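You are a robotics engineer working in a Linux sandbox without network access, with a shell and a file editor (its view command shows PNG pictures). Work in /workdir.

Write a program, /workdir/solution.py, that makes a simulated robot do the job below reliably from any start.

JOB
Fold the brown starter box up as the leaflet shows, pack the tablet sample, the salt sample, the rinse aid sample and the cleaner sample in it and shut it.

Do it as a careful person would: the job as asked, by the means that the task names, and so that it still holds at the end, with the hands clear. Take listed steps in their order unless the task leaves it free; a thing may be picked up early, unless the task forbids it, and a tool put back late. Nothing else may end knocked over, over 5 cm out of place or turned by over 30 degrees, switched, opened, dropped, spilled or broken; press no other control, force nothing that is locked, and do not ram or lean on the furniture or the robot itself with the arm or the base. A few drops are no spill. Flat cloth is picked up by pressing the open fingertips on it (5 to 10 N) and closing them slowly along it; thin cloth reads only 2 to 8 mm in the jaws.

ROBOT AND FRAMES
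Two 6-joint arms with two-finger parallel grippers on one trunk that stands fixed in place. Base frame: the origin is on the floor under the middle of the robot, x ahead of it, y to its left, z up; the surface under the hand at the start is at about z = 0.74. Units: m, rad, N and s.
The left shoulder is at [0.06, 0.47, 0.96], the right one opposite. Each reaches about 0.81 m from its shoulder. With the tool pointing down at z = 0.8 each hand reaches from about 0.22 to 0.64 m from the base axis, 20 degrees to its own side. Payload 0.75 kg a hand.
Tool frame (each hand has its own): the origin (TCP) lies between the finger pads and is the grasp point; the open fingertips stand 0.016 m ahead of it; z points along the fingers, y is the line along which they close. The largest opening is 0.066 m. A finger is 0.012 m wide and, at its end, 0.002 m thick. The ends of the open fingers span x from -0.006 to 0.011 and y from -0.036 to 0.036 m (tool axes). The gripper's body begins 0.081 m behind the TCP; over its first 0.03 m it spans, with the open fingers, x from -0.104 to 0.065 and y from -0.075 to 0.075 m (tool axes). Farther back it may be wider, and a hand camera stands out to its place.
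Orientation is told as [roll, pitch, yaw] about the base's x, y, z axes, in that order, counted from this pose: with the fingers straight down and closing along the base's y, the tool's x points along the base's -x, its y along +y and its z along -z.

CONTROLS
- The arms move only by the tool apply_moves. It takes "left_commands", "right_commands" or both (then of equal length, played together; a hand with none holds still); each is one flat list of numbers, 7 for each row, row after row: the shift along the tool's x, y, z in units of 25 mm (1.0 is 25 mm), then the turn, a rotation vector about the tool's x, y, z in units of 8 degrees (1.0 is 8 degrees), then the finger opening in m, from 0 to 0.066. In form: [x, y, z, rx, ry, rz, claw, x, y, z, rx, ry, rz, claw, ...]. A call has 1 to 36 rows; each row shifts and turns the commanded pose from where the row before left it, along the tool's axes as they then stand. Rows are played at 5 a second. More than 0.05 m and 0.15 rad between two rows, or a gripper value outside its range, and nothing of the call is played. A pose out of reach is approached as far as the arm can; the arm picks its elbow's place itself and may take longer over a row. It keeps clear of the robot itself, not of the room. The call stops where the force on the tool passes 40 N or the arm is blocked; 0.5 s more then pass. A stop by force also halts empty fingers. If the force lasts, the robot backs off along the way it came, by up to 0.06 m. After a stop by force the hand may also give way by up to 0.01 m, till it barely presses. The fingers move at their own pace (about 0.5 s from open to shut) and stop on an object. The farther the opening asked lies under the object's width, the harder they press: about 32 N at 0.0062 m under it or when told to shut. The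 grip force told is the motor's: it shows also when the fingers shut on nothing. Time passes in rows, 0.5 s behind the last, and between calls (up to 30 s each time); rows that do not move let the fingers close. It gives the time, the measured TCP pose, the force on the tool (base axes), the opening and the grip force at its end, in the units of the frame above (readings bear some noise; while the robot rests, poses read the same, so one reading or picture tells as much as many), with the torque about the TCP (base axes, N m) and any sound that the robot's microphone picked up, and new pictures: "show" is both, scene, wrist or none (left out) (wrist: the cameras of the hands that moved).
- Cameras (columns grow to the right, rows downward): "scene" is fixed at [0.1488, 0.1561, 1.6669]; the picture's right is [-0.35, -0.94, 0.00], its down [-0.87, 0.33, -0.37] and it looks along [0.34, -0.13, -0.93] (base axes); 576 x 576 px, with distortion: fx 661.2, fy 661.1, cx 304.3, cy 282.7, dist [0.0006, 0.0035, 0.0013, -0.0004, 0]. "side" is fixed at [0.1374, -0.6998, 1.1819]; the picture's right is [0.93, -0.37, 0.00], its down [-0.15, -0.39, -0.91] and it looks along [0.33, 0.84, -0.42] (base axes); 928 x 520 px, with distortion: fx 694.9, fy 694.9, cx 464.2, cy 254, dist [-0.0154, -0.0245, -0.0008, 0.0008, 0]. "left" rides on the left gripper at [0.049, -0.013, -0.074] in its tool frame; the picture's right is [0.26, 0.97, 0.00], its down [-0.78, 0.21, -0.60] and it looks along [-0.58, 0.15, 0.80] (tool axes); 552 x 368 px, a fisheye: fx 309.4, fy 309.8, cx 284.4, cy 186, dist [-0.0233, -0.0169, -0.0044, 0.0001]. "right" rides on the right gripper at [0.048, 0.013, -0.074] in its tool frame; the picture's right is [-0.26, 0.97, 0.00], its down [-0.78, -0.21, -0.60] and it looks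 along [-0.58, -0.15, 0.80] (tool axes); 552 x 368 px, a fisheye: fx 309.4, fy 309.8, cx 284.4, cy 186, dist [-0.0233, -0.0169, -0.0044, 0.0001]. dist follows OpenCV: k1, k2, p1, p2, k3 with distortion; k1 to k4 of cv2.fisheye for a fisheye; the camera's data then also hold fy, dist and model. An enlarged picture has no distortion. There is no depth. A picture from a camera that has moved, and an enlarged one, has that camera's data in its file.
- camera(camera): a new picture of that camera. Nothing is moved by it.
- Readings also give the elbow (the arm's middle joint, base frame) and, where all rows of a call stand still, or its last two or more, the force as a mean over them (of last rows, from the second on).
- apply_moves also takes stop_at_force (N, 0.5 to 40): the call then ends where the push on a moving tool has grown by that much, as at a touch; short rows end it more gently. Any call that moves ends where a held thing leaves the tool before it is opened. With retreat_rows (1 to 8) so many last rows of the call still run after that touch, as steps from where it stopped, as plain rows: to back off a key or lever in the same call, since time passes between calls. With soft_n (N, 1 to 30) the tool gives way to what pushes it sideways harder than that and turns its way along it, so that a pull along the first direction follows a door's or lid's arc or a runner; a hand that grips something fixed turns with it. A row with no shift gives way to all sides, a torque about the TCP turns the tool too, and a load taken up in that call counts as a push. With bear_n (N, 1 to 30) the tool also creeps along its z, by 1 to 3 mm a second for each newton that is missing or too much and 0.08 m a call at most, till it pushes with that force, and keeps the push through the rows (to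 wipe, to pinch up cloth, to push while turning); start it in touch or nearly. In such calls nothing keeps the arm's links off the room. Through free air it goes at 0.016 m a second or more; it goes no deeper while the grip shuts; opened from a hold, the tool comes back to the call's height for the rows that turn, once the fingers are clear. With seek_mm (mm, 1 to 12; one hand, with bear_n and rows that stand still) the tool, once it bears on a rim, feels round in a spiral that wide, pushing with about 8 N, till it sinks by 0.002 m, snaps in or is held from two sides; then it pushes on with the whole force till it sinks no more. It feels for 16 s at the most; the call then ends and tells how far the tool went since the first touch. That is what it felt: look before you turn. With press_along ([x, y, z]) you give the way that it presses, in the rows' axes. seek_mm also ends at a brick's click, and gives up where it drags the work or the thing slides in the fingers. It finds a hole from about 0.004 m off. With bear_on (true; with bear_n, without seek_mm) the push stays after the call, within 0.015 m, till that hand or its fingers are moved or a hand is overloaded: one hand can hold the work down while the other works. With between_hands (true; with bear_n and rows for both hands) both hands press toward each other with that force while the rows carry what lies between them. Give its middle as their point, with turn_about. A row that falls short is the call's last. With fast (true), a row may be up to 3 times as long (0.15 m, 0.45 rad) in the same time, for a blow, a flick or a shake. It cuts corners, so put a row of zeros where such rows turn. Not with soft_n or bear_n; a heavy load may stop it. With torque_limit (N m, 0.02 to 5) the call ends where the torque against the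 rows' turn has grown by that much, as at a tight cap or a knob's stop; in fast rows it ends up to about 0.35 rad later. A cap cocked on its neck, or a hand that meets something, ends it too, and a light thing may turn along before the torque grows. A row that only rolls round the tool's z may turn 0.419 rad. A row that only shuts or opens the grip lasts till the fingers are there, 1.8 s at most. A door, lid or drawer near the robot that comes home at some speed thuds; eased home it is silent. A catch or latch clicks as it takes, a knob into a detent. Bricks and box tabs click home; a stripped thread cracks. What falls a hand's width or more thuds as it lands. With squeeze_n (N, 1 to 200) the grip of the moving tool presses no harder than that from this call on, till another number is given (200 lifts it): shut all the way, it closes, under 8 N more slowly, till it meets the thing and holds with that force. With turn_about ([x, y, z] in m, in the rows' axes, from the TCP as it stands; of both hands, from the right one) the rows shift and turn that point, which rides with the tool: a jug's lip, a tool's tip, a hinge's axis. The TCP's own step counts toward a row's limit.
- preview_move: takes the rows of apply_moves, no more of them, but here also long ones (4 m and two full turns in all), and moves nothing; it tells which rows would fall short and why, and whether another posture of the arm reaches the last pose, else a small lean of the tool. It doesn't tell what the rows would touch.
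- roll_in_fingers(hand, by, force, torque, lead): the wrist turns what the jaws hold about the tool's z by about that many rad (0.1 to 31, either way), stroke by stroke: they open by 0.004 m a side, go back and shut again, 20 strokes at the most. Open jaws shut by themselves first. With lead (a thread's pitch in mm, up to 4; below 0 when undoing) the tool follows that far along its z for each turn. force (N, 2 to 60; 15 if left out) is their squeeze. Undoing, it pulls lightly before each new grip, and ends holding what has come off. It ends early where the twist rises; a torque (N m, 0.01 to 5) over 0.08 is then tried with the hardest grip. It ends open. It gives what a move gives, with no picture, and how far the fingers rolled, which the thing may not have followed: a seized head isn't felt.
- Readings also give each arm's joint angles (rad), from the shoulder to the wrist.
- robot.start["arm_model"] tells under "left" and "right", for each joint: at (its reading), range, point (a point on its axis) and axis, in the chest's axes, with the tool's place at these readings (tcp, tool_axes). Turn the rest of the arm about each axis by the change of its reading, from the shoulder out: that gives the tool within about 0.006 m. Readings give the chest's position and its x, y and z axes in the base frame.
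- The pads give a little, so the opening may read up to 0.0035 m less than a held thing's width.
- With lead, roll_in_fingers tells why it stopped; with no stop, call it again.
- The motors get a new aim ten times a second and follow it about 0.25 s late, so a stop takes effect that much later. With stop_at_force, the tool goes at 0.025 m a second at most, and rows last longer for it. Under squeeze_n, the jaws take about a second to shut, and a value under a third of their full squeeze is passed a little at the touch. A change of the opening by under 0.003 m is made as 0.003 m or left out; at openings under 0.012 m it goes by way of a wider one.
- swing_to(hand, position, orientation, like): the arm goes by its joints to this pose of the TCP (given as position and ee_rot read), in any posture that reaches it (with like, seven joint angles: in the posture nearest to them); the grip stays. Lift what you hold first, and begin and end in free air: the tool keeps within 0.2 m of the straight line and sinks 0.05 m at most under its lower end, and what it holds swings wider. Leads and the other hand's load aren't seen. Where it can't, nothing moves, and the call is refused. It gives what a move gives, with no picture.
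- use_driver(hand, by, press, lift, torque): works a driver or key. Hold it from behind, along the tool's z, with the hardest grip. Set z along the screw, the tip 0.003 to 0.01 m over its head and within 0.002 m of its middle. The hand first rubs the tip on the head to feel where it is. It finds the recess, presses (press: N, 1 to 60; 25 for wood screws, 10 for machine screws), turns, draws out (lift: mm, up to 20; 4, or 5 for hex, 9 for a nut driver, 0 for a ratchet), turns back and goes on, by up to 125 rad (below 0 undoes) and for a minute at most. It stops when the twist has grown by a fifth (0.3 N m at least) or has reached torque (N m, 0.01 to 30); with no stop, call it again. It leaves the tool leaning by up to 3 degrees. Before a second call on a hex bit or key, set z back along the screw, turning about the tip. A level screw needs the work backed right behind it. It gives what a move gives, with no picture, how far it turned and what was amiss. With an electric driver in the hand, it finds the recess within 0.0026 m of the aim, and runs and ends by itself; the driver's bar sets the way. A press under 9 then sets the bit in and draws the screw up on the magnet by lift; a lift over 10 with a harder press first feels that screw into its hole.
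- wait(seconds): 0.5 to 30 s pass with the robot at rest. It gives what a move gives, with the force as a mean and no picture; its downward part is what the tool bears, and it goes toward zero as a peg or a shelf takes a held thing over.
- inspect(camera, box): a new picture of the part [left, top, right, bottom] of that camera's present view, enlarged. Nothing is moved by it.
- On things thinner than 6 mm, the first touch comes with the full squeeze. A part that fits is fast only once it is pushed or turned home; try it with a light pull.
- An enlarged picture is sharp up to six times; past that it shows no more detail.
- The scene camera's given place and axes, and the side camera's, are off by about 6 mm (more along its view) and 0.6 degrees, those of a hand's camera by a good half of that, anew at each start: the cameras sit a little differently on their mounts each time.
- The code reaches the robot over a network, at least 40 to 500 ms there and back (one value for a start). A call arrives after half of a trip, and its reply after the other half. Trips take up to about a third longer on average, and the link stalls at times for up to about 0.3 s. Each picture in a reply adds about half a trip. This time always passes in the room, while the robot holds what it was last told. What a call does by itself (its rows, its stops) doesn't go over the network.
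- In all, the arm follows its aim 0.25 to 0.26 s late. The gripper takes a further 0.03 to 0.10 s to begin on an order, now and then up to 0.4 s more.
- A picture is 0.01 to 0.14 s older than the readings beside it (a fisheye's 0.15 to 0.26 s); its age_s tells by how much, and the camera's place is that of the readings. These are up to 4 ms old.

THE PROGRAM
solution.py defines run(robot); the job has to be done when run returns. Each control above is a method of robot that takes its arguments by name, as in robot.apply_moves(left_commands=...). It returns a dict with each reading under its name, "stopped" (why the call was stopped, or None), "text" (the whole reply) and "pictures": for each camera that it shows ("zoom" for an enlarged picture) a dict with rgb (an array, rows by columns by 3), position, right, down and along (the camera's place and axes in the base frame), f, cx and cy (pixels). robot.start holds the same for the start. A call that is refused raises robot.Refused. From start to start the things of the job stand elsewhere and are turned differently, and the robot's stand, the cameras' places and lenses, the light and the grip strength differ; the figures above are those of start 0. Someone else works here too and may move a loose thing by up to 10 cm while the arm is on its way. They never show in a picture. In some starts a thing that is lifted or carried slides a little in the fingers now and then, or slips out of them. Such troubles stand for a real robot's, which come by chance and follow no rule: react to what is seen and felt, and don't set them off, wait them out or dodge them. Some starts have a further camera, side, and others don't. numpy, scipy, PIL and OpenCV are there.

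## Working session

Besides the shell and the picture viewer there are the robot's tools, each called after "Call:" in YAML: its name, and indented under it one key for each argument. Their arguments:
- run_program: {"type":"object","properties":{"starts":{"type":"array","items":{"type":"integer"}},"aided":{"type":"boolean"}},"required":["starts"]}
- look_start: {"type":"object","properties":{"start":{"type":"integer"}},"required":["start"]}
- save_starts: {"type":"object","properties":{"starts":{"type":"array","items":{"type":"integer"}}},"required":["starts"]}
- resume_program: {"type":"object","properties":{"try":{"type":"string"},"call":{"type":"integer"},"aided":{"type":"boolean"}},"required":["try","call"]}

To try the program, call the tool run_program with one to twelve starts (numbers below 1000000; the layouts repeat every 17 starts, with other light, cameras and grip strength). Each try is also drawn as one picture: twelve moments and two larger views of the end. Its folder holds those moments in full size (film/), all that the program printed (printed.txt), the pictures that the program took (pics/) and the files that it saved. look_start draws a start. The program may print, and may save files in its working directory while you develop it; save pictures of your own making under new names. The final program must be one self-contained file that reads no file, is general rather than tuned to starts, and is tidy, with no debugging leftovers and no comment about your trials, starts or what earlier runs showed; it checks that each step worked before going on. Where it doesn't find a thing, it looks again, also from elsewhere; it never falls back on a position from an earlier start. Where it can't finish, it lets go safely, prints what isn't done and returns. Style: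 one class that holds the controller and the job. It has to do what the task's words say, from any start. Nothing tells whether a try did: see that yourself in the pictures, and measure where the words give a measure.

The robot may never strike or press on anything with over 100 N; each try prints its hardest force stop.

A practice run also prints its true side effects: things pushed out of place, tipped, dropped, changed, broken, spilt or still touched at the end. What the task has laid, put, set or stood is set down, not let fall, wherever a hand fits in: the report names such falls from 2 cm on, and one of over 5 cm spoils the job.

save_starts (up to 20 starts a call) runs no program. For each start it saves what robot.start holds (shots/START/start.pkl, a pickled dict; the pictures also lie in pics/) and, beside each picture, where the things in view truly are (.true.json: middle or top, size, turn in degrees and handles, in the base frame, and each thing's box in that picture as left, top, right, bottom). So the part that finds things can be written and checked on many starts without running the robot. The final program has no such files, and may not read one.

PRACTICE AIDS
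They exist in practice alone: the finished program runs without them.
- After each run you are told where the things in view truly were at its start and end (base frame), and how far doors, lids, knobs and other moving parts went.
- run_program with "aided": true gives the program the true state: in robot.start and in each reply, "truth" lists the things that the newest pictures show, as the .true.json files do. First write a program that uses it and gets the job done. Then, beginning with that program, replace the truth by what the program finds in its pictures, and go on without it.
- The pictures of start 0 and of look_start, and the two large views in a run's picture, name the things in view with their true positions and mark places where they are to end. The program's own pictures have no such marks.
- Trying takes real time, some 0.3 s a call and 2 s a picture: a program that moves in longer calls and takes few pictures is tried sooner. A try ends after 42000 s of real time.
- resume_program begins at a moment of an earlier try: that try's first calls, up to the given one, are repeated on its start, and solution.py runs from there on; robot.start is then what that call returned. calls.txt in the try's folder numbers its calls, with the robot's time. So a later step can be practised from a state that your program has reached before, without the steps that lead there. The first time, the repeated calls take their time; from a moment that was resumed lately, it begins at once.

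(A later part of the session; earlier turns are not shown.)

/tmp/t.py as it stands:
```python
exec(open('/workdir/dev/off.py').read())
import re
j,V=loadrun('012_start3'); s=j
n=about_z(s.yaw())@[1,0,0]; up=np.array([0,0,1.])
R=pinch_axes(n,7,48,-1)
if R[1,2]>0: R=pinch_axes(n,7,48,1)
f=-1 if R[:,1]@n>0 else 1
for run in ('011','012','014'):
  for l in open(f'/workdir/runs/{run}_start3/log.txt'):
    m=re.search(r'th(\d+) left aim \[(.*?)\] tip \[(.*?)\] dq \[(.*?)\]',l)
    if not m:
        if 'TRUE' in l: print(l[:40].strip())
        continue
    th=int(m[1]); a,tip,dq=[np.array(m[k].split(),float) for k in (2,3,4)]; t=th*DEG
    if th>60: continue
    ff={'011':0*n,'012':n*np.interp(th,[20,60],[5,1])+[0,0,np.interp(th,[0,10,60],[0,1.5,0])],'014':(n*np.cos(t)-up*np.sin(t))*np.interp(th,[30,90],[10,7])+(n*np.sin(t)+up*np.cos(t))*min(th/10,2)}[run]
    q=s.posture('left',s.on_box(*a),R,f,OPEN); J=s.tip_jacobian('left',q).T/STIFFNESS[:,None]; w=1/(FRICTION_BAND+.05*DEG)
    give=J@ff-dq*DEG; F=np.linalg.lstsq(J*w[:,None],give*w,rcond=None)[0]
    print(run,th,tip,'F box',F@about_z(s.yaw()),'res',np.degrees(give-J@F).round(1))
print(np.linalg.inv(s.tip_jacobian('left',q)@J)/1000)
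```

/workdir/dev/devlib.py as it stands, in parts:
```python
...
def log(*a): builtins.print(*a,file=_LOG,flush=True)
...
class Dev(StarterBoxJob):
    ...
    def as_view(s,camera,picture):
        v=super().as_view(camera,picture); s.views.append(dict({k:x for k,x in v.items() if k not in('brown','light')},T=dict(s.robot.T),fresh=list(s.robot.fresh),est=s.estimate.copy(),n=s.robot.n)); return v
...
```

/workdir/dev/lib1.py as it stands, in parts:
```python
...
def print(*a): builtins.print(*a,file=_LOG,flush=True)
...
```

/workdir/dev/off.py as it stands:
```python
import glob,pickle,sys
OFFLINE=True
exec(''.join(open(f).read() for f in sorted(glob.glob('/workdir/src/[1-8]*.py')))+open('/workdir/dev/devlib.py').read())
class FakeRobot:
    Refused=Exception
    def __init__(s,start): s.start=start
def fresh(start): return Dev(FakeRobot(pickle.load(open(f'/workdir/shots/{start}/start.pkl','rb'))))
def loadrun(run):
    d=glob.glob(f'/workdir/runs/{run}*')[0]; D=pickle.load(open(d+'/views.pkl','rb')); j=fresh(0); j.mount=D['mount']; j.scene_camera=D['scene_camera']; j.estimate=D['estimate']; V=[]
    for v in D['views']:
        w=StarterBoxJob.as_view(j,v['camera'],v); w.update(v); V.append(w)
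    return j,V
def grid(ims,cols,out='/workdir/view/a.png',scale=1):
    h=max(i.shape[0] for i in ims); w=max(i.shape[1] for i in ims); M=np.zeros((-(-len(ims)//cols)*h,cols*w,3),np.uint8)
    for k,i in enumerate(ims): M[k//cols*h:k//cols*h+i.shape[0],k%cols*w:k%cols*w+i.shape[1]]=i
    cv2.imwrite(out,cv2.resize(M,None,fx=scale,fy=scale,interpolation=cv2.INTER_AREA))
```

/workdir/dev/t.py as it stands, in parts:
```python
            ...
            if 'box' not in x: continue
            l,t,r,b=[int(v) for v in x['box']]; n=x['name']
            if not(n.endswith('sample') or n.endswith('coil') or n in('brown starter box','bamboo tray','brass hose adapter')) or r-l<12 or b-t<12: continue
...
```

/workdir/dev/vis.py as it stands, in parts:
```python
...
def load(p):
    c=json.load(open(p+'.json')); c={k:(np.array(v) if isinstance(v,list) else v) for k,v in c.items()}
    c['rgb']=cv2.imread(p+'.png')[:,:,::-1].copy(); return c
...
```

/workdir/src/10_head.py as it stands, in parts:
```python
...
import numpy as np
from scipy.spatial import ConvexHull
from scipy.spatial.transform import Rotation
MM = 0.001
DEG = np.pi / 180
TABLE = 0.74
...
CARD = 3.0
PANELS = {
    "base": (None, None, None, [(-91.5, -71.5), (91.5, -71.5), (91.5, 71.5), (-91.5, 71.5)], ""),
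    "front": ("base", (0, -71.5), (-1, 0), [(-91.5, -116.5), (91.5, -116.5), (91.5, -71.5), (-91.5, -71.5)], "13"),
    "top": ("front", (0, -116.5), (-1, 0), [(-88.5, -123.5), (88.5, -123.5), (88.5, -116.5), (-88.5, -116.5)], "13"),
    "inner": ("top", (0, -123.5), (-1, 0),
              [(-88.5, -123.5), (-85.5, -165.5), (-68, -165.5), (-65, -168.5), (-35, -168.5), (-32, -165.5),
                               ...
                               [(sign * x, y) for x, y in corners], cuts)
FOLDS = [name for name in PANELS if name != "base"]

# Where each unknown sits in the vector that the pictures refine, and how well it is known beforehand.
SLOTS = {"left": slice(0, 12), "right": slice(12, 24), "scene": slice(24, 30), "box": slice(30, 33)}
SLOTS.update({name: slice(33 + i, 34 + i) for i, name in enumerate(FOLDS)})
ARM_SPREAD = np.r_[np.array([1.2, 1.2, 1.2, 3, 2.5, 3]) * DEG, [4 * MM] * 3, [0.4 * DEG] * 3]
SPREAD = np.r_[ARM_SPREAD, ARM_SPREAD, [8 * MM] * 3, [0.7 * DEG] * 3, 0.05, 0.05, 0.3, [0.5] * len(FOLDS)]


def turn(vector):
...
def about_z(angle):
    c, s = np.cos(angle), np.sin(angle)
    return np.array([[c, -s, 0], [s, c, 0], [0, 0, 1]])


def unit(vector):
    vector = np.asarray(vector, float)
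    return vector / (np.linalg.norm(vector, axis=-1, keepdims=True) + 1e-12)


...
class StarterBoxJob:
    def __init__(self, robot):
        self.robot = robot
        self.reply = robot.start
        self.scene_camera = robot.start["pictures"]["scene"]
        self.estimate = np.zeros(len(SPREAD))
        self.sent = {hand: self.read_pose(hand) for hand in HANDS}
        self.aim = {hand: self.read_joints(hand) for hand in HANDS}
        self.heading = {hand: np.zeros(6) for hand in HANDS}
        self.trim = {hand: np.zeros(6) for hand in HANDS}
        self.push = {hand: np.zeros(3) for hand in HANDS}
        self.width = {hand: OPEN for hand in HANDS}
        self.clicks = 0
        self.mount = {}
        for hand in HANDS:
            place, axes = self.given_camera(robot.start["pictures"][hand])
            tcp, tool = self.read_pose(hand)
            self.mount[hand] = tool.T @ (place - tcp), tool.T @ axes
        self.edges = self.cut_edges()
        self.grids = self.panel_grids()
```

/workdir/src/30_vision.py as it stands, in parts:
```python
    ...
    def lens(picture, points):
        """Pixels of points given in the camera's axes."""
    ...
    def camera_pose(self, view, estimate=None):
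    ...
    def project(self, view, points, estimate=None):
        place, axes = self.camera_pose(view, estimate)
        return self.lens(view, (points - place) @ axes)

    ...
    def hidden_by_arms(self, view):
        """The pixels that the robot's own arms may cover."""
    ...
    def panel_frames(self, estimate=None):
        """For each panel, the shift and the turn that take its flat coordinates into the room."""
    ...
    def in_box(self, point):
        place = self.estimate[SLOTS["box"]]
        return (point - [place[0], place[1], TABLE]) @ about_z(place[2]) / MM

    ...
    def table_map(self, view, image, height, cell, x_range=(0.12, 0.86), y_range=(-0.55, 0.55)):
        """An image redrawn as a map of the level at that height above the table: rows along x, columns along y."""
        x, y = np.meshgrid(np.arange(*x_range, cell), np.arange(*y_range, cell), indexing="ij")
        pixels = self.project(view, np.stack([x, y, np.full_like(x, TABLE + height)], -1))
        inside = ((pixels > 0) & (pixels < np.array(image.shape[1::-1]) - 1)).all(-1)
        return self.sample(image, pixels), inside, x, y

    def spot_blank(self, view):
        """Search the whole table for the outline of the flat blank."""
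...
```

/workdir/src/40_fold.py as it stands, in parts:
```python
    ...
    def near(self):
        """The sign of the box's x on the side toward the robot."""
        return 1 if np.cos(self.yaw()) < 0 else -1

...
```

View /workdir/view/a.png

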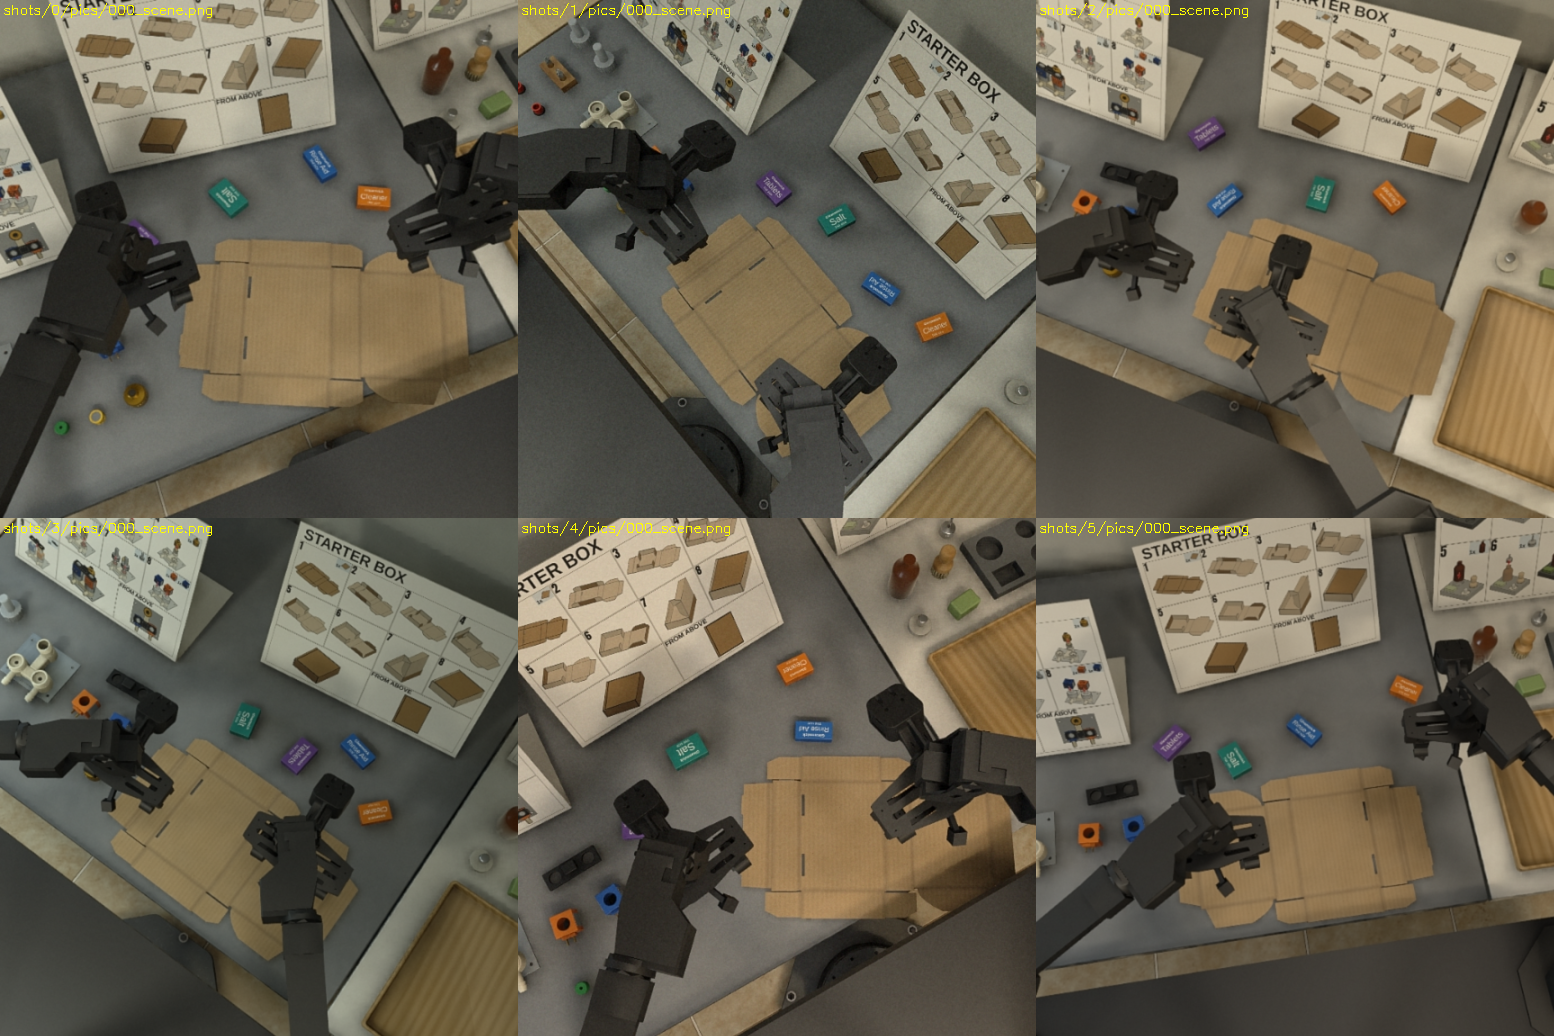

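```bash
cd /workdir; sed -i "s/l,t,r,b=\[int(v) for v in x\['box'\]\]; n=x\['name'\]/l,t,r,b=np.clip([int(v) for v in x['box']],0,[rgb.shape[1],rgb.shape[0]]*2); n=x['name']/" dev/t.py; python3 dev/t.py; python3 - <<'E'
import json,glob,numpy as np
for st in range(17):
    T={}
    for f in glob.glob(f'shots/{st}/pics/*.true.json'):
        d=json.load(open(f)); d=d['things'] if isinstance(d,dict) else d
        for x in d: T[x['name']]=x
    b=T.get('brown starter box')
    print(st,b and (b['centre'][:2],b['yaw']),[(k[:4],*x['centre'][:2],int(x['yaw'])%180) for k,x in sorted(T.items()) if k.endswith('sample')])
E
```

```text
('blue coil', False) 9 [[-0.6, -0.5, 0.11], [-0.2, 0.54, 0.68]]
('blue coil', True) 4 [[-0.57, -0.36, -0.16], [0.3, 0.48, 0.63]]
('brass hose adapter', False) 15 [[0.28, 0.3, 0.33], [-1.51, -1.44, -1.3]]
('brass hose adapter', True) 8 [[0.22, 0.27, 0.3], [-1.42, -1.35, -1.0]]
('brown starter box', False) 33 [[0.14, 0.15, 0.18], [-0.29, -0.25, -0.22]]
('brown starter box', True) 17 [[0.15, 0.15, 0.16], [-0.27, -0.27, -0.25]]
('cleaner sample', False) 20 [[0.48, 0.5, 0.56], [-1.11, -0.88, -0.69]]
('cleaner sample', True) 17 [[0.48, 0.51, 0.51], [-0.96, -0.89, -0.82]]
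('grey', False) 34 [[-0.02, 0.02, 0.07], [-0.13, -0.08, -0.04]]
('grey', True) 17 [[-0.0, 0.03, 0.07], [-0.13, -0.09, -0.05]]
('rinse aid sample', False) 17 [[-0.62, -0.56, -0.49], [0.46, 0.51, 0.55]]
('rinse aid sample', True) 17 [[-0.57, -0.48, -0.41], [0.41, 0.45, 0.47]]
('salt sample', False) 20 [[-0.94, -0.83, -0.7], [-0.07, -0.05, -0.0]]
('salt sample', True) 16 [[-0.92, -0.82, -0.68], [-0.05, -0.04, -0.03]]
('tablet sample', False) 20 [[0.23, 0.28, 0.3], [0.49, 0.54, 0.59]]
('tablet sample', True) 17 [[0.22, 0.26, 0.27], [0.48, 0.51, 0.56]]
0 ([0.39, 0.051], 156.0) [('clea', 0.535, -0.166, 64), ('rins', 0.633, -0.105, 10), ('salt', 0.627, 0.069, 21), ('tabl', 0.607, 0.236, 27)]
1 ([0.405, 0.105], 176.0) [('clea', 0.61, -0.139, 157), ('rins', 0.592, -0.025, 100), ('salt', 0.627, 0.126, 166), ('tabl', 0.585, 0.256, 88)]
2 ([0.418, -0.124], -179.0) [('clea', 0.67, -0.219, 61), ('rins', 0.554, 0.07, 153), ('salt', 0.63, -0.095, 4), ('tabl', 0.667, 0.157, 146)]
3 ([0.395, -0.025], 179.0) [('clea', 0.595, -0.258, 136), ('rins', 0.677, -0.167, 76), ('salt', 0.604, 0.042, 14), ('tabl', 0.606, -0.083, 175)]
4 ([0.368, -0.049], 151.0) [('clea', 0.665, -0.121, 89), ('rins', 0.547, -0.094, 59), ('salt', 0.619, 0.115, 91), ('tabl', 0.554, 0.244, 157)]
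5 ([0.378, -0.123], -1.0) [('clea', 0.658, -0.312, 55), ('rins', 0.602, -0.102, 40), ('salt', 0.561, 0.038, 23), ('tabl', 0.614, 0.151, 130)]
6 ([0.399, 0.09], 160.0) [('clea', 0.556, -0.172, 140), ('rins', 0.593, -0.091, 31), ('salt', 0.639, 0.243, 22), ('tabl', 0.622, 0.137, 44)]
7 ([0.379, -0.05], 162.0) [('clea', 0.648, -0.222, 46), ('rins', 0.572, 0.077, 102), ('salt', 0.56, -0.197, 115), ('tabl', 0.583, 0.183, 42)]
8 ([0.368, -0.008], -156.0) [('clea', 0.63, -0.212, 41), ('rins', 0.59, -0.015, 157), ('salt', 0.525, 0.195, 36), ('tabl', 0.673, -0.124, 150)]
9 ([0.445, 0.059], 27.0) [('clea', 0.677, -0.156, 104), ('rins', 0.592, -0.12, 45), ('salt', 0.657, 0.123, 34), ('tabl', 0.657, 0.218, 3)]
10 ([0.415, 0.012], -174.0) [('clea', 0.729, -0.252, 52), ('rins', 0.673, -0.157, 8), ('salt', 0.629, 0.135, 89), ('tabl', 0.655, 0.252, 107)]
11 ([0.367, -0.141], 170.0) [('clea', 0.555, -0.207, 42), ('rins', 0.602, -0.072, 146), ('salt', 0.55, 0.016, 83), ('tabl', 0.529, 0.119, 125)]
12 ([0.428, 0.08], 171.0) [('clea', 0.628, 0.062, 123), ('rins', 0.638, -0.112, 176), ('salt', 0.638, 0.182, 92), ('tabl', 0.618, 0.274, 133)]
13 ([0.407, -0.02], 153.0) [('clea', 0.632, -0.266, 26), ('rins', 0.615, -0.185, 9), ('salt', 0.6, -0.082, 4), ('tabl', 0.592, 0.169, 62)]
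14 ([0.456, 0.046], 144.0) [('clea', 0.64, -0.136, 103), ('rins', 0.51, -0.207, 83), ('salt', 0.629, 0.231, 173), ('tabl', 0.689, 0.316, 150)]
15 ([0.42, 0.073], 152.0) [('clea', 0.59, -0.037, 52), ('rins', 0.623, -0.113, 171), ('salt', 0.669, 0.13, 85), ('tabl', 0.622, 0.22, 5)]
16 ([0.413, -0.031], 9.0) [('clea', 0.616, 0.066, 0), ('rins', 0.637, -0.148, 5), ('salt', 0.628, -0.077, 15), ('tabl', 0.568, 0.232, 48)]
```

```bash
cd /workdir; cat > dev/t.py <<'E'
exec(open('/workdir/dev/off.py').read())
ims=[]
for run,picks in (('031',(0,3)),('055',(1,2))):
    j,V=loadrun(run); idx=[i for i,v in enumerate(V) if v['camera']=='left']
    print(run,len(V),idx)
    for k in picks:
        i=idx[k]
        for v in V[i:i+3]: ims.append(cv2.resize(v['rgb'][:,:,::-1],None,fx=368/v['rgb'].shape[0],fy=368/v['rgb'].shape[0])); print(v['rgb'].shape)
grid(ims,3)
E
python3 dev/t.py
```

```text
031 22 [19]
(368, 552, 3)
(368, 552, 3)
(576, 576, 3)Traceback (most recent call last):
  File "/workdir/dev/t.py", line 7, in <module>
    i=idx[k]
      ~~~^^^
IndexError: list index out of range
```

View /workdir/view/a.png

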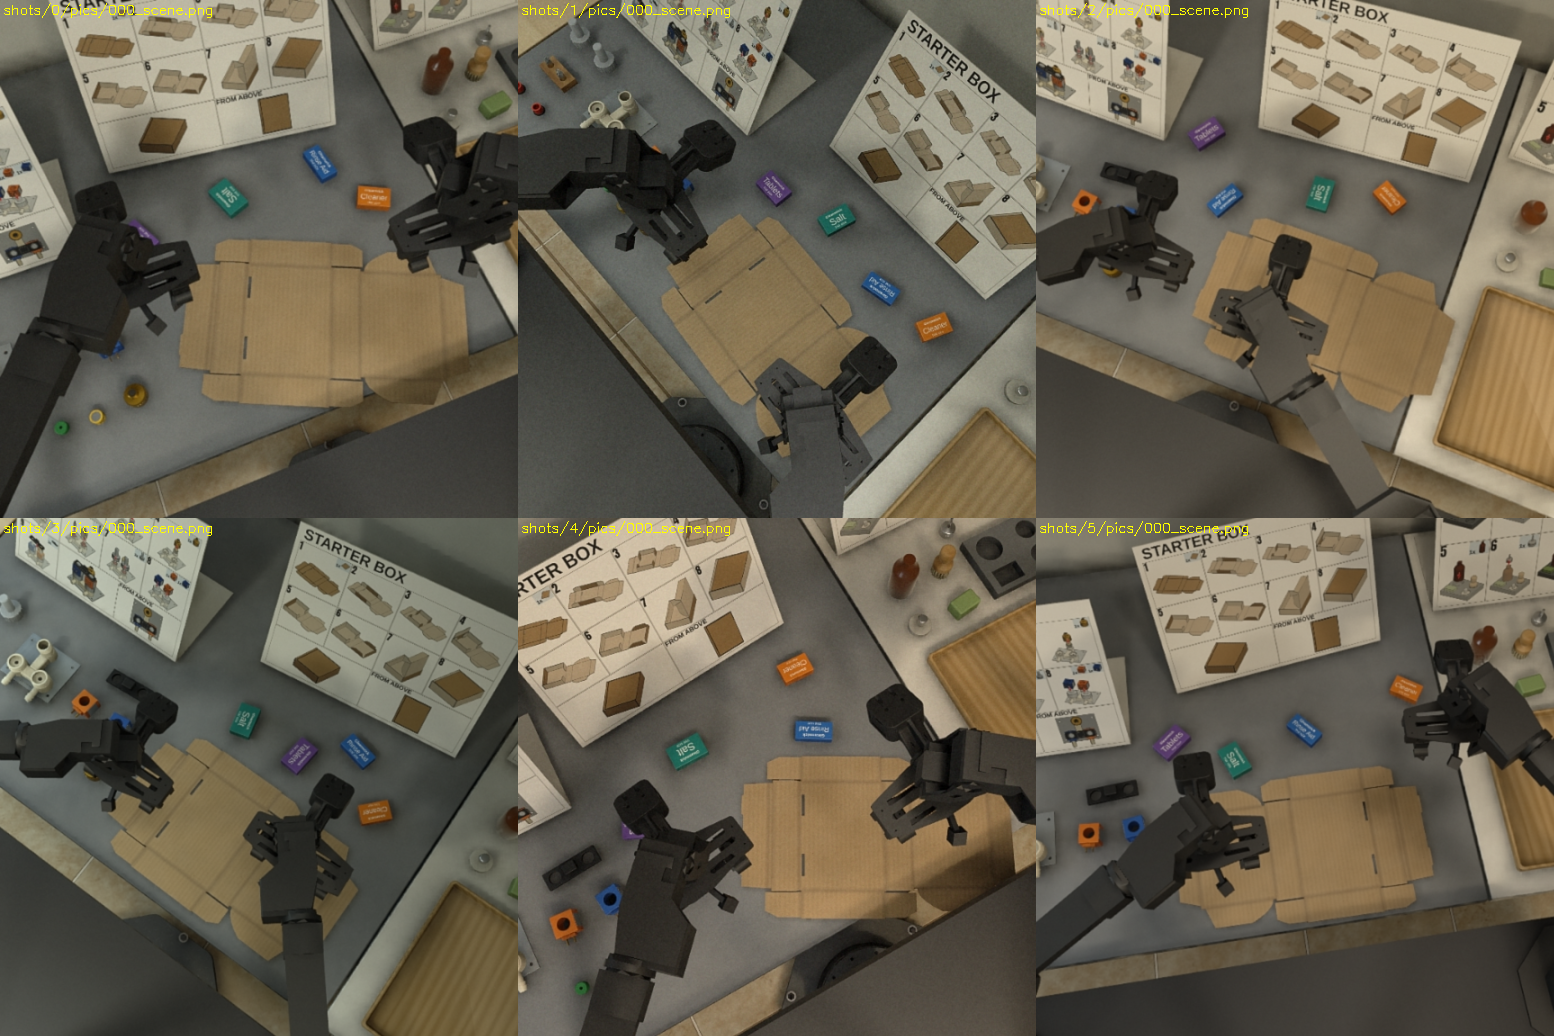

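```bash
cd /workdir; rm view/a.png; cat > dev/t.py <<'E'
exec(open('/workdir/dev/off.py').read())
ims=[]
for run,picks in (('031',(0,)),('055',(1,2))):
    j,V=loadrun(run); idx=[i for i,v in enumerate(V) if v['camera']=='left']
    for k in picks:
        i=idx[k]
        for v in V[i:i+3]: ims.append(cv2.resize(v['rgb'][:,:,::-1],None,fx=368/v['rgb'].shape[0],fy=368/v['rgb'].shape[0]))
grid(ims,3)
E
python3 dev/t.py
```

```text
(no output)
```

View /workdir/view/a.png

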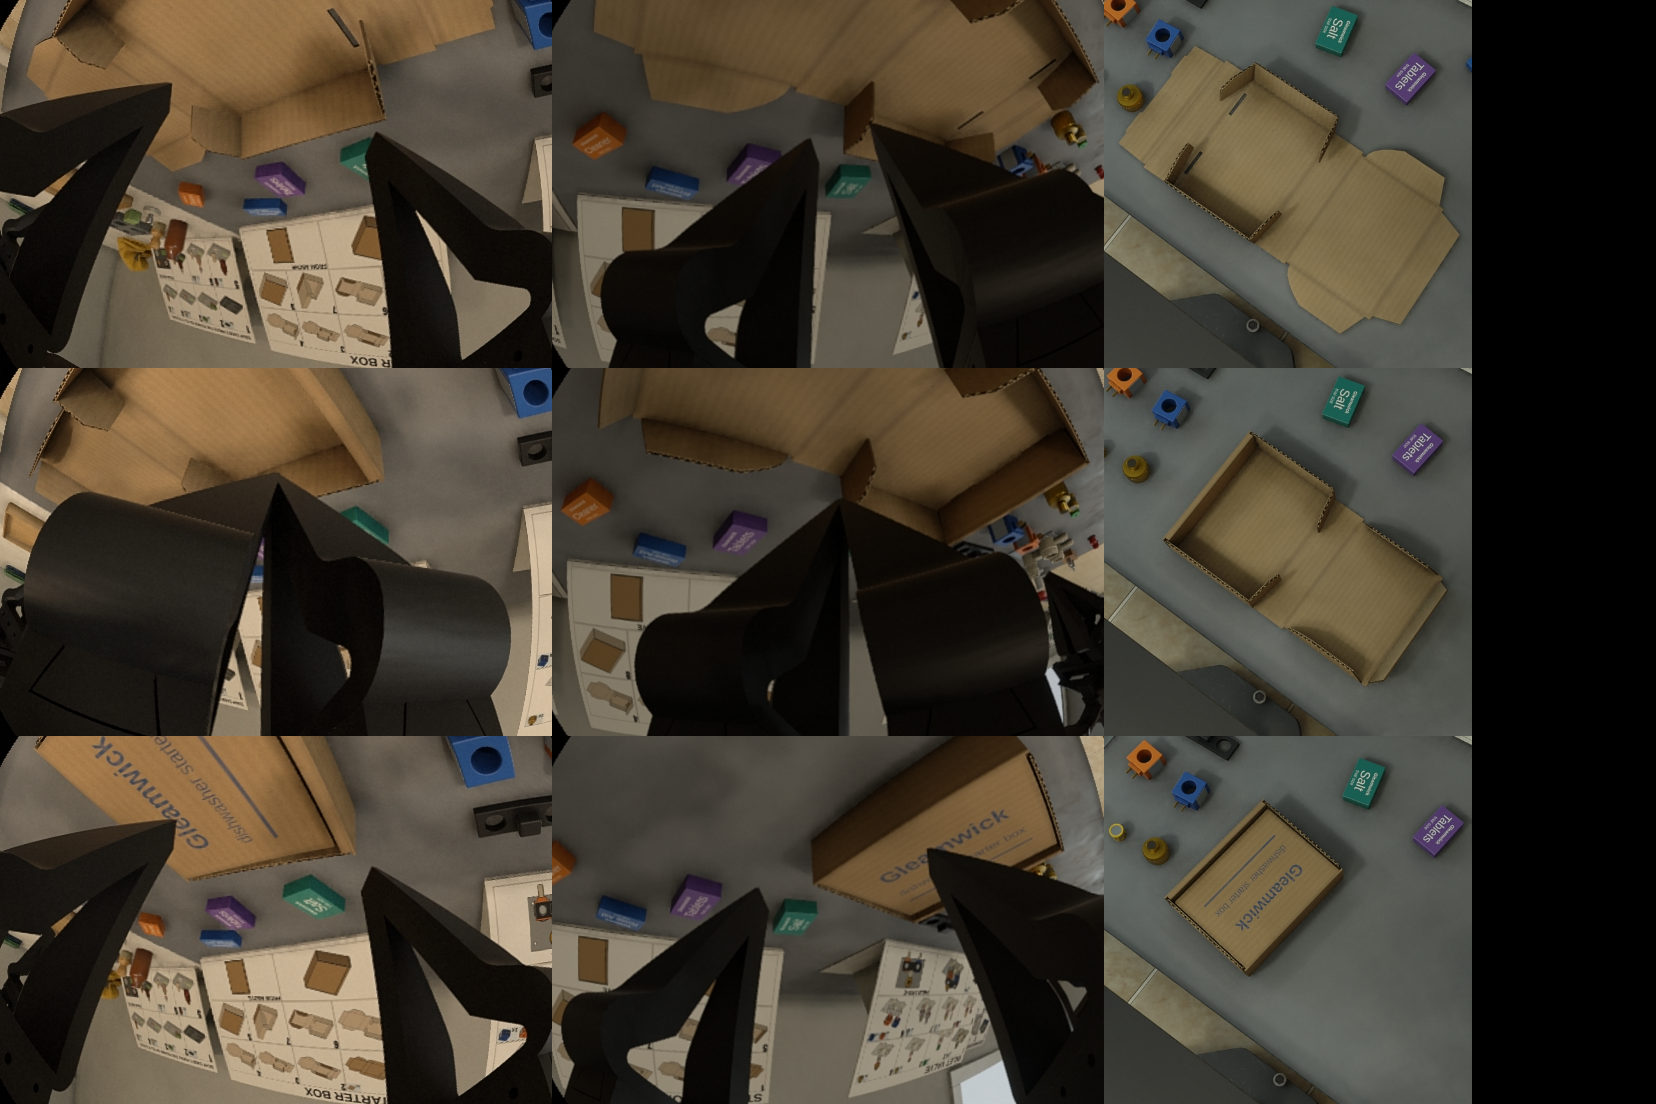

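```bash
cd /workdir; python3 - <<'E'
s=open('src/10_head.py').read()
s=s.replace('''FOLDS = [name for name in PANELS if name != "base"]
''','''FOLDS = [name for name in PANELS if name != "base"]

# The samples, in packing order: size (mm), tint (log of red and of blue over green), and berth in the box (mm, degrees).
SAMPLES = {"rinse aid": ((64, 32, 18), (-0.52, 0.47), (-35, 35, 0)),
           "cleaner": ((56, 36, 18), (0.50, -0.90), (35, 34, 0)),
           "tablet": ((62, 40, 18), (0.26, 0.52), (-31, -21, 90)),
           "salt": ((62, 40, 18), (-0.82, -0.04), (31, -21, 90))}
CORNERS = np.array([(x, y, z) for x in (-0.5, 0.5) for y in (-0.5, 0.5) for z in (0, 1)])
''')
s=s.replace("from scipy.spatial import ConvexHull","from scipy.optimize import minimize\nfrom scipy.spatial import ConvexHull, cKDTree")
s=s.replace("        self.clicks = 0\n","        self.clicks = 0\n        self.samples = {}\n        self.clutter = np.zeros((0, 3))\n")
open('src/10_head.py','w').write(s)
E
cat > src/35_things.py <<'E'

    # ------------------------------------------------------------------ the samples and whatever else stands about

    @staticmethod
    def tints(view):
        """The log of red and of blue over green, counted from the grey of the room, and the brightness."""
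        colour = cv2.GaussianBlur(np.asarray(view["rgb"], np.float32), (0, 0), 0.8) + 4
        tint, bright = np.log(colour[..., ::2] / colour[..., 1:2]), colour.mean(-1)
        grey = (bright > 45) & (bright < 220) & (np.linalg.norm(tint - [0.02, -0.08], axis=-1) < 0.16)
        return (tint - np.median(np.vstack([tint[grey], [(0.02, -0.08)] * 500]), 0)).astype(np.float32), bright

    def on_level(self, view, pixel, height):
        """The point at a height above the table that a pixel shows."""
        eye, axes = self.camera_pose(view)
        ray = np.array([0.0, 0.0, 1.0])
        for _ in range(25):
            ray = unit(ray + np.r_[(pixel - self.lens(view, ray)) / view["f"] * 0.8, 0] * ray[2])
        ray = axes @ ray
        return eye + ray * (TABLE + height - eye[2]) / min(ray[2], -0.05)

    def floor_at(self, point):
        x, y, _ = self.in_box(np.r_[point[:2], TABLE])
        return CARD * MM * (abs(x) < 91 and -71 < y < 250)

    def block(self, place, size):
        """The corners of a sample at a place (x, y, yaw)."""
        return np.r_[place[:2], TABLE + self.floor_at(place)] + (CORNERS * size * MM) @ about_z(place[2]).T

    def fit_block(self, view, votes, middle, size):
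        """The place at which a block's outline takes in the most votes, and how well it then covers them."""
        def outline(place):
            mask = np.zeros(votes.shape, np.uint8)
            pixels = np.clip(self.project(view, self.block(place, size)), -2000, 2000)
            return cv2.fillConvexPoly(mask, cv2.convexHull(np.round(pixels * 16).astype(np.int32)), 1, shift=4)

        def loss(place):
            return -cv2.mean(votes, outline(place))[0]

        place = min((np.r_[middle[:2], yaw] for yaw in np.arange(0, 180, 15) * DEG), key=loss)
        for step in (4, 1.5):
            simplex = place + np.vstack([np.zeros(3), np.diag([MM, MM, 2 * DEG]) * step])
            place = minimize(loss, place, method="Nelder-Mead", options=dict(initial_simplex=simplex, maxfev=60)).x
        inside = outline(place) > 0
        around = cv2.distanceTransform((~inside).astype(np.uint8), cv2.DIST_L2, 3) < 0.35 * np.sqrt(inside.sum())
        return place, (votes[inside] > 0).sum() / max(1, (inside | around & (votes > 0)).sum())

    def spot_sample(self, view, name, near=None, within=0.03):
        """The best match in a view for a sample, lying flat or on its side: (quality, place, size)."""
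        (length, width, height), colour, _ = SAMPLES[name]
        tint, bright = self.tints(view)
        along = tint @ unit(colour) / np.linalg.norm(colour)
        across = np.abs(tint @ (unit(colour)[::-1] * [1, -1])) / np.linalg.norm(colour)
        blobs = ((along > (0.62 if name == "cleaner" else 0.42)) & (across < 0.3 * along + 0.05) & (bright > 18)).astype(np.uint8)
        hidden = self.hidden_by_arms(view) > 0
        blobs = cv2.morphologyEx(blobs * ~hidden, cv2.MORPH_OPEN, np.ones((2, 2), np.uint8))
        blobs = cv2.morphologyEx(blobs, cv2.MORPH_CLOSE, np.ones((5, 5), np.uint8))
        count, labels, stats, middles = cv2.connectedComponentsWithStats(blobs)
        best = (0.0, None, None)
        for label in np.flatnonzero(stats[1:, cv2.CC_STAT_AREA] > 60) + 1:
            middle = self.on_level(view, middles[label], 0.012)
            area = cv2.contourArea(cv2.convexHull(self.project(view, self.block(middle, (length, width, height))).astype(np.float32)))
            if (not 0.25 < stats[label, cv2.CC_STAT_AREA] / (area + 1) < 2.5 or not 0.2 < middle[0] < 0.85
                    or abs(middle[1]) > 0.5 or near is not None and np.linalg.norm(middle[:2] - near[:2]) > within):
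                continue
            filled = np.zeros_like(blobs)
            cv2.fillConvexPoly(filled, cv2.convexHull(cv2.findNonZero((labels == label).astype(np.uint8))), 1)
            votes = (0.3 * np.where(filled, 1, -1) + 0.7 * np.where(blobs, 1, -1)).astype(np.float32)
            votes[(filled > 0) & (np.abs(along) < 0.45) & (bright > np.median(bright[labels == label]))] = 1
            votes[hidden] = 0
            for size, doubt in (((length, width, height), 0), ((length, height, width), 0.08)):
                place, quality = self.fit_block(view, votes, middle, size)
                if quality - doubt > best[0]:
                    best = quality - doubt, place, size
        return best

    def map_clutter(self, view):
        """Points on all coloured or black things on the table, but for the box and the samples."""
        tint, bright = self.tints(view)
        area = dict(height=0.012, cell=0.004, x_range=(0.27, 0.76), y_range=(-0.46, 0.46))
        colour, inside, x, y = self.table_map(view, np.linalg.norm(tint, axis=-1), **area)
        bright = self.table_map(view, bright, **area)[0]
        known = self.hidden_by_arms(view).astype(np.uint8)
        shapes = [shift + np.c_[PANELS[name][3], np.zeros(len(PANELS[name][3]))] * MM @ axes.T
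                  for name, (shift, axes) in self.panel_frames().items()]
        for shape in shapes + [self.block(place, size) for place, size in self.samples.values()]:
            cv2.fillConvexPoly(known, cv2.convexHull(self.project(view, shape).round().astype(np.int32)), 1)
        inside &= self.table_map(view, cv2.dilate(known, np.ones((9, 9), np.uint8)), **area)[0] == 0
        things = inside & ((colour > 0.2) | (bright < 0.4 * np.median(bright[inside & (np.abs(y) < 0.25)])))
        things = cv2.morphologyEx(things.astype(np.uint8), cv2.MORPH_OPEN, np.ones((3, 3), np.uint8))
        rim = (things > cv2.erode(things, np.ones((3, 3), np.uint8))) & ((x > 0.3) | (np.abs(y) > 0.17))
        self.clutter = np.vstack([np.c_[x[rim], y[rim], np.full(rim.sum(), TABLE + z)] for z in (0.015, 0.04)])
E
cat > dev/t.py <<'E'
exec(open('/workdir/dev/off.py').read())
import json,time
ims=[]
for st in range(17):
    j=fresh(st); T={}
    for f in glob.glob(f'/workdir/shots/{st}/pics/*.true.json'):
        d=json.load(open(f)); d=d['things'] if isinstance(d,dict) else d
        for x in d: T[x['name']]=x
    v=j.as_view('scene',j.robot.start['pictures']['scene']); j.spot_blank(v); out=[]; t0=time.time()
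    for n in SAMPLES:
        q,p,size=j.spot_sample(v,n); t=T[n+' sample']
        if p is None: out.append('none'); continue
        j.samples[n]=p,size
        out.append('%.2f(%.0f %.0f %.0f)%s'%(q,*((p[:2]-t['centre'][:2])*1e3),(np.degrees(p[2])-t['yaw']+90)%180-90,'' if size[2]==18 else 'S'))
    print(st,*out,'%.1fs'%(time.time()-t0))
    j.map_clutter(v); m,_,x,y=j.table_map(v,np.asarray(v['rgb']),0.012,.003,(.2,.8),(-.5,.5)); m=np.ascontiguousarray(m[...,::-1])
    for p in j.clutter: m[int((p[0]-.2)/.003),int((p[1]+.5)/.003)]=(0,0,255)
    m=np.ascontiguousarray(m[::-1,::-1]); cv2.putText(m,str(st),(3,14),0,.5,(0,255,255)); ims.append(m)
grid(ims,4)
E
python3 dev/t.py
```

```text
0 0.96(-16 -2 -1) 0.73(-15 -2 -1) none 0.94(-17 -4 -2) 0.8s
1 0.96(1 0 1) 0.88(2 0 3) 0.95(-0 -2 1) 0.93(2 -1 1) 0.6s
2 0.96(-0 -25 1) 0.85(-1 -23 0) 0.95(-1 -26 -0) 0.93(-0 -23 -1) 0.4s
3 0.97(-11 -7 2) 0.88(-10 -8 0) 0.96(-12 -8 1) 0.93(-13 -9 1) 0.4s
4 0.97(-4 10 0) 0.89(-4 9 1) none 0.90(-4 10 -0) 0.6s
5 0.98(-1 1 0) 0.75(-7 1 6)S 0.84(1 1 -2) 0.95(-1 0 -1) 0.6s
6 0.98(-7 -8 -1) 0.92(-7 -7 0) 0.98(-6 -10 0) 0.96(-5 -11 -0) 0.6s
7 0.57(-126 197 -78) 0.88(1 -4 4) 0.60(3 -5 1) 0.96(1 -2 1) 0.7s
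8 0.96(-0 -1 1) 0.64(-7 3 -1)S 0.95(0 -1 3) none 0.5s
9 0.98(-1 -7 1) 0.84(-0 -6 5) 0.94(-6 -10 1) 0.94(-4 -8 1) 0.7s
10 0.97(3 1 1) 0.87(4 1 0) 0.97(1 4 1) 0.96(2 2 1) 0.6s
11 0.95(-4 -4 1) 0.85(-2 -4 4) 0.35(4 -22 -87)S 0.94(-4 -4 1) 0.5s
12 0.77(-8 -18 0) 0.88(-5 -19 1) 0.97(-5 -20 0) 0.93(-6 -19 0) 0.5s
13 0.97(9 -1 -0) 0.31(7 -4 -2) 0.96(14 5 -1) 0.97(10 1 0) 0.5s
14 0.96(6 5 2) 0.84(7 5 -3) 0.96(3 5 -1) 0.93(3 5 3) 0.6s
15 0.98(-14 -4 1) 0.58(-155 561 31) 0.98(-17 -5 0) 0.97(-17 -5 2) 0.7s
16 0.98(-8 -9 -0) 0.91(-6 -5 0) none 0.97(-6 -8 1) 0.5s
```

View /workdir/view/a.png

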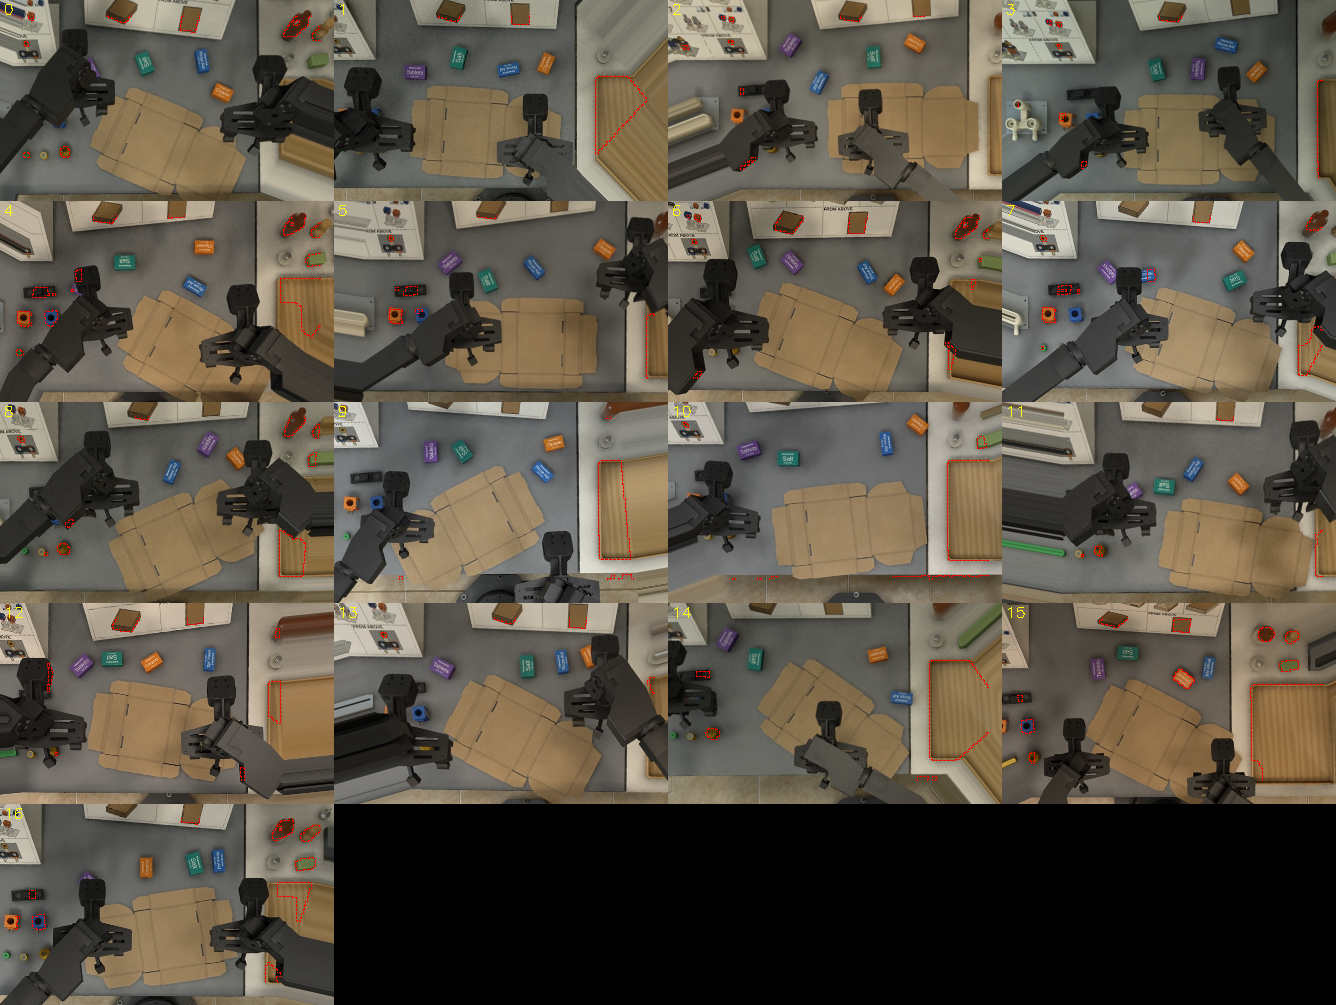

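```bash
cd /workdir; python3 - <<'E'
s=open('src/35_things.py').read()
a=s.index('    def spot_sample'); b=s.index('    def map_clutter')
s=s[:a]+'''    def blobs_of(self, view, colour):
        """Patches of a tint, at several depths of it: for each its middle, its area and a vote of each pixel for it."""
        tint, bright = self.tints(view)
        along = tint @ unit(colour) / np.linalg.norm(colour)
        across = np.abs(tint @ (unit(colour)[::-1] * [1, -1])) / np.linalg.norm(colour)
        hidden = self.hidden_by_arms(view) > 0
        for depth in (0.4, 0.52, 0.7):
            blobs = ((along > depth) & (across < 0.3 * along + 0.05) & (bright > 18) & ~hidden).astype(np.uint8)
            blobs = cv2.morphologyEx(blobs, cv2.MORPH_CLOSE, np.ones((3, 3), np.uint8))
            blobs = cv2.morphologyEx(blobs, cv2.MORPH_OPEN, np.ones((3, 3), np.uint8))
            _, labels, stats, middles = cv2.connectedComponentsWithStats(blobs)
            for label in np.flatnonzero(stats[1:, cv2.CC_STAT_AREA] > 60) + 1:
                hull = cv2.convexHull(cv2.findNonZero((labels == label).astype(np.uint8)))
                filled = cv2.fillConvexPoly(np.zeros_like(blobs), hull, 1) > 0
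                lettering = filled & (bright > np.median(bright[labels == label]))
                votes = np.where(hidden, 0, np.where((blobs > 0) | lettering, 1, np.where(filled, -0.3, -1)))
                yield middles[label], filled.sum(), votes.astype(np.float32)

    def spot_sample(self, view, name, near=None, within=0.03):
        """The best match in a view for a sample that lies flat or on its side: (quality, place, size)."""
        (length, width, height), colour, _ = SAMPLES[name]
        best = (0.0, None, None)
        for pixel, area, votes in self.blobs_of(view, colour):
            middle = self.on_level(view, pixel, 0.012)
            outline = self.project(view, self.block(middle, (length, width, height))).astype(np.float32)
            if (0.3 < area / (cv2.contourArea(cv2.convexHull(outline)) + 1) < 2.2 and 0.2 < middle[0] < 0.85
                    and abs(middle[1]) < 0.5 and (near is None or np.linalg.norm(middle[:2] - near[:2]) < within)):
                for size, doubt in (((length, width, height), 0), ((length, height, width), 0.08)):
                    if best[0] < 0.93 - doubt:
                        place, quality = self.fit_block(view, votes, middle, size)
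                        best = max(best, (quality - doubt, place, size), key=lambda match: match[0])
        return best

'''+s[b:]
s=s.replace("& ((x > 0.3) | (np.abs(y) > 0.17))","& (x > 0.305)")
open('src/35_things.py','w').write(s)
E
python3 dev/t.py
```

```text
0 0.96(-15 -2 0) 0.81(-12 -2 -0) none 0.94(-16 -2 1) 1.3s
1 0.96(1 2 1) 0.96(1 3 1) 0.97(0 0 1) 0.94(2 1 1) 0.6s
2 0.96(1 -22 1) 0.94(1 -21 1) 0.96(0 -24 2) 0.94(1 -21 -1) 0.7s
3 0.95(-10 -5 2) 0.97(-10 -6 1) 0.97(-11 -5 1) 0.95(-11 -5 2) 0.6s
4 0.93(-3 10 2) 0.97(-2 9 1) none 0.91(-1 10 0) 0.7s
5 0.97(0 2 0) 0.86(-1 1 -1) 0.87(3 3 -1) 0.96(1 1 -1) 0.9s
6 0.98(-5 -6 -1) 0.95(-5 -6 -2) 0.96(-4 -9 -2) 0.97(-4 -9 -0) 0.7s
7 0.53(-122 198 -72) 0.94(3 -2 2) 0.63(6 -4 1) 0.96(3 -2 0) 1.2s
8 0.97(2 0 1) 0.77(169 79 -44) 0.97(2 1 0) none 1.0s
9 0.97(-0 -5 1) 0.93(0 -4 2) 0.95(-5 -8 1) 0.94(-4 -8 2) 0.9s
10 0.97(4 3 1) 0.95(5 3 2) 0.98(2 6 1) 0.96(3 4 1) 0.6s
11 0.95(-1 -2 1) 0.94(0 -2 4) 0.38(8 -20 90)S 0.95(-2 -3 1) 0.6s
12 0.80(-7 -17 0) 0.95(-5 -16 -1) 0.97(-5 -19 -0) 0.94(-4 -18 -0) 0.7s
13 0.97(10 1 -1) 0.88(150 245 42) 0.97(15 7 0) 0.98(11 3 -0) 0.5s
14 0.94(7 7 4) 0.95(6 7 0) 0.96(4 7 -1) 0.95(5 9 1) 0.6s
15 0.98(-15 -7 1) 0.96(-15 -7 0) 0.97(-18 -7 1) 0.97(-17 -8 2) 0.8s
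16 0.98(-6 -8 -0) 0.97(-5 -5 -2) none 0.97(-4 -6 -1) 0.6s
```

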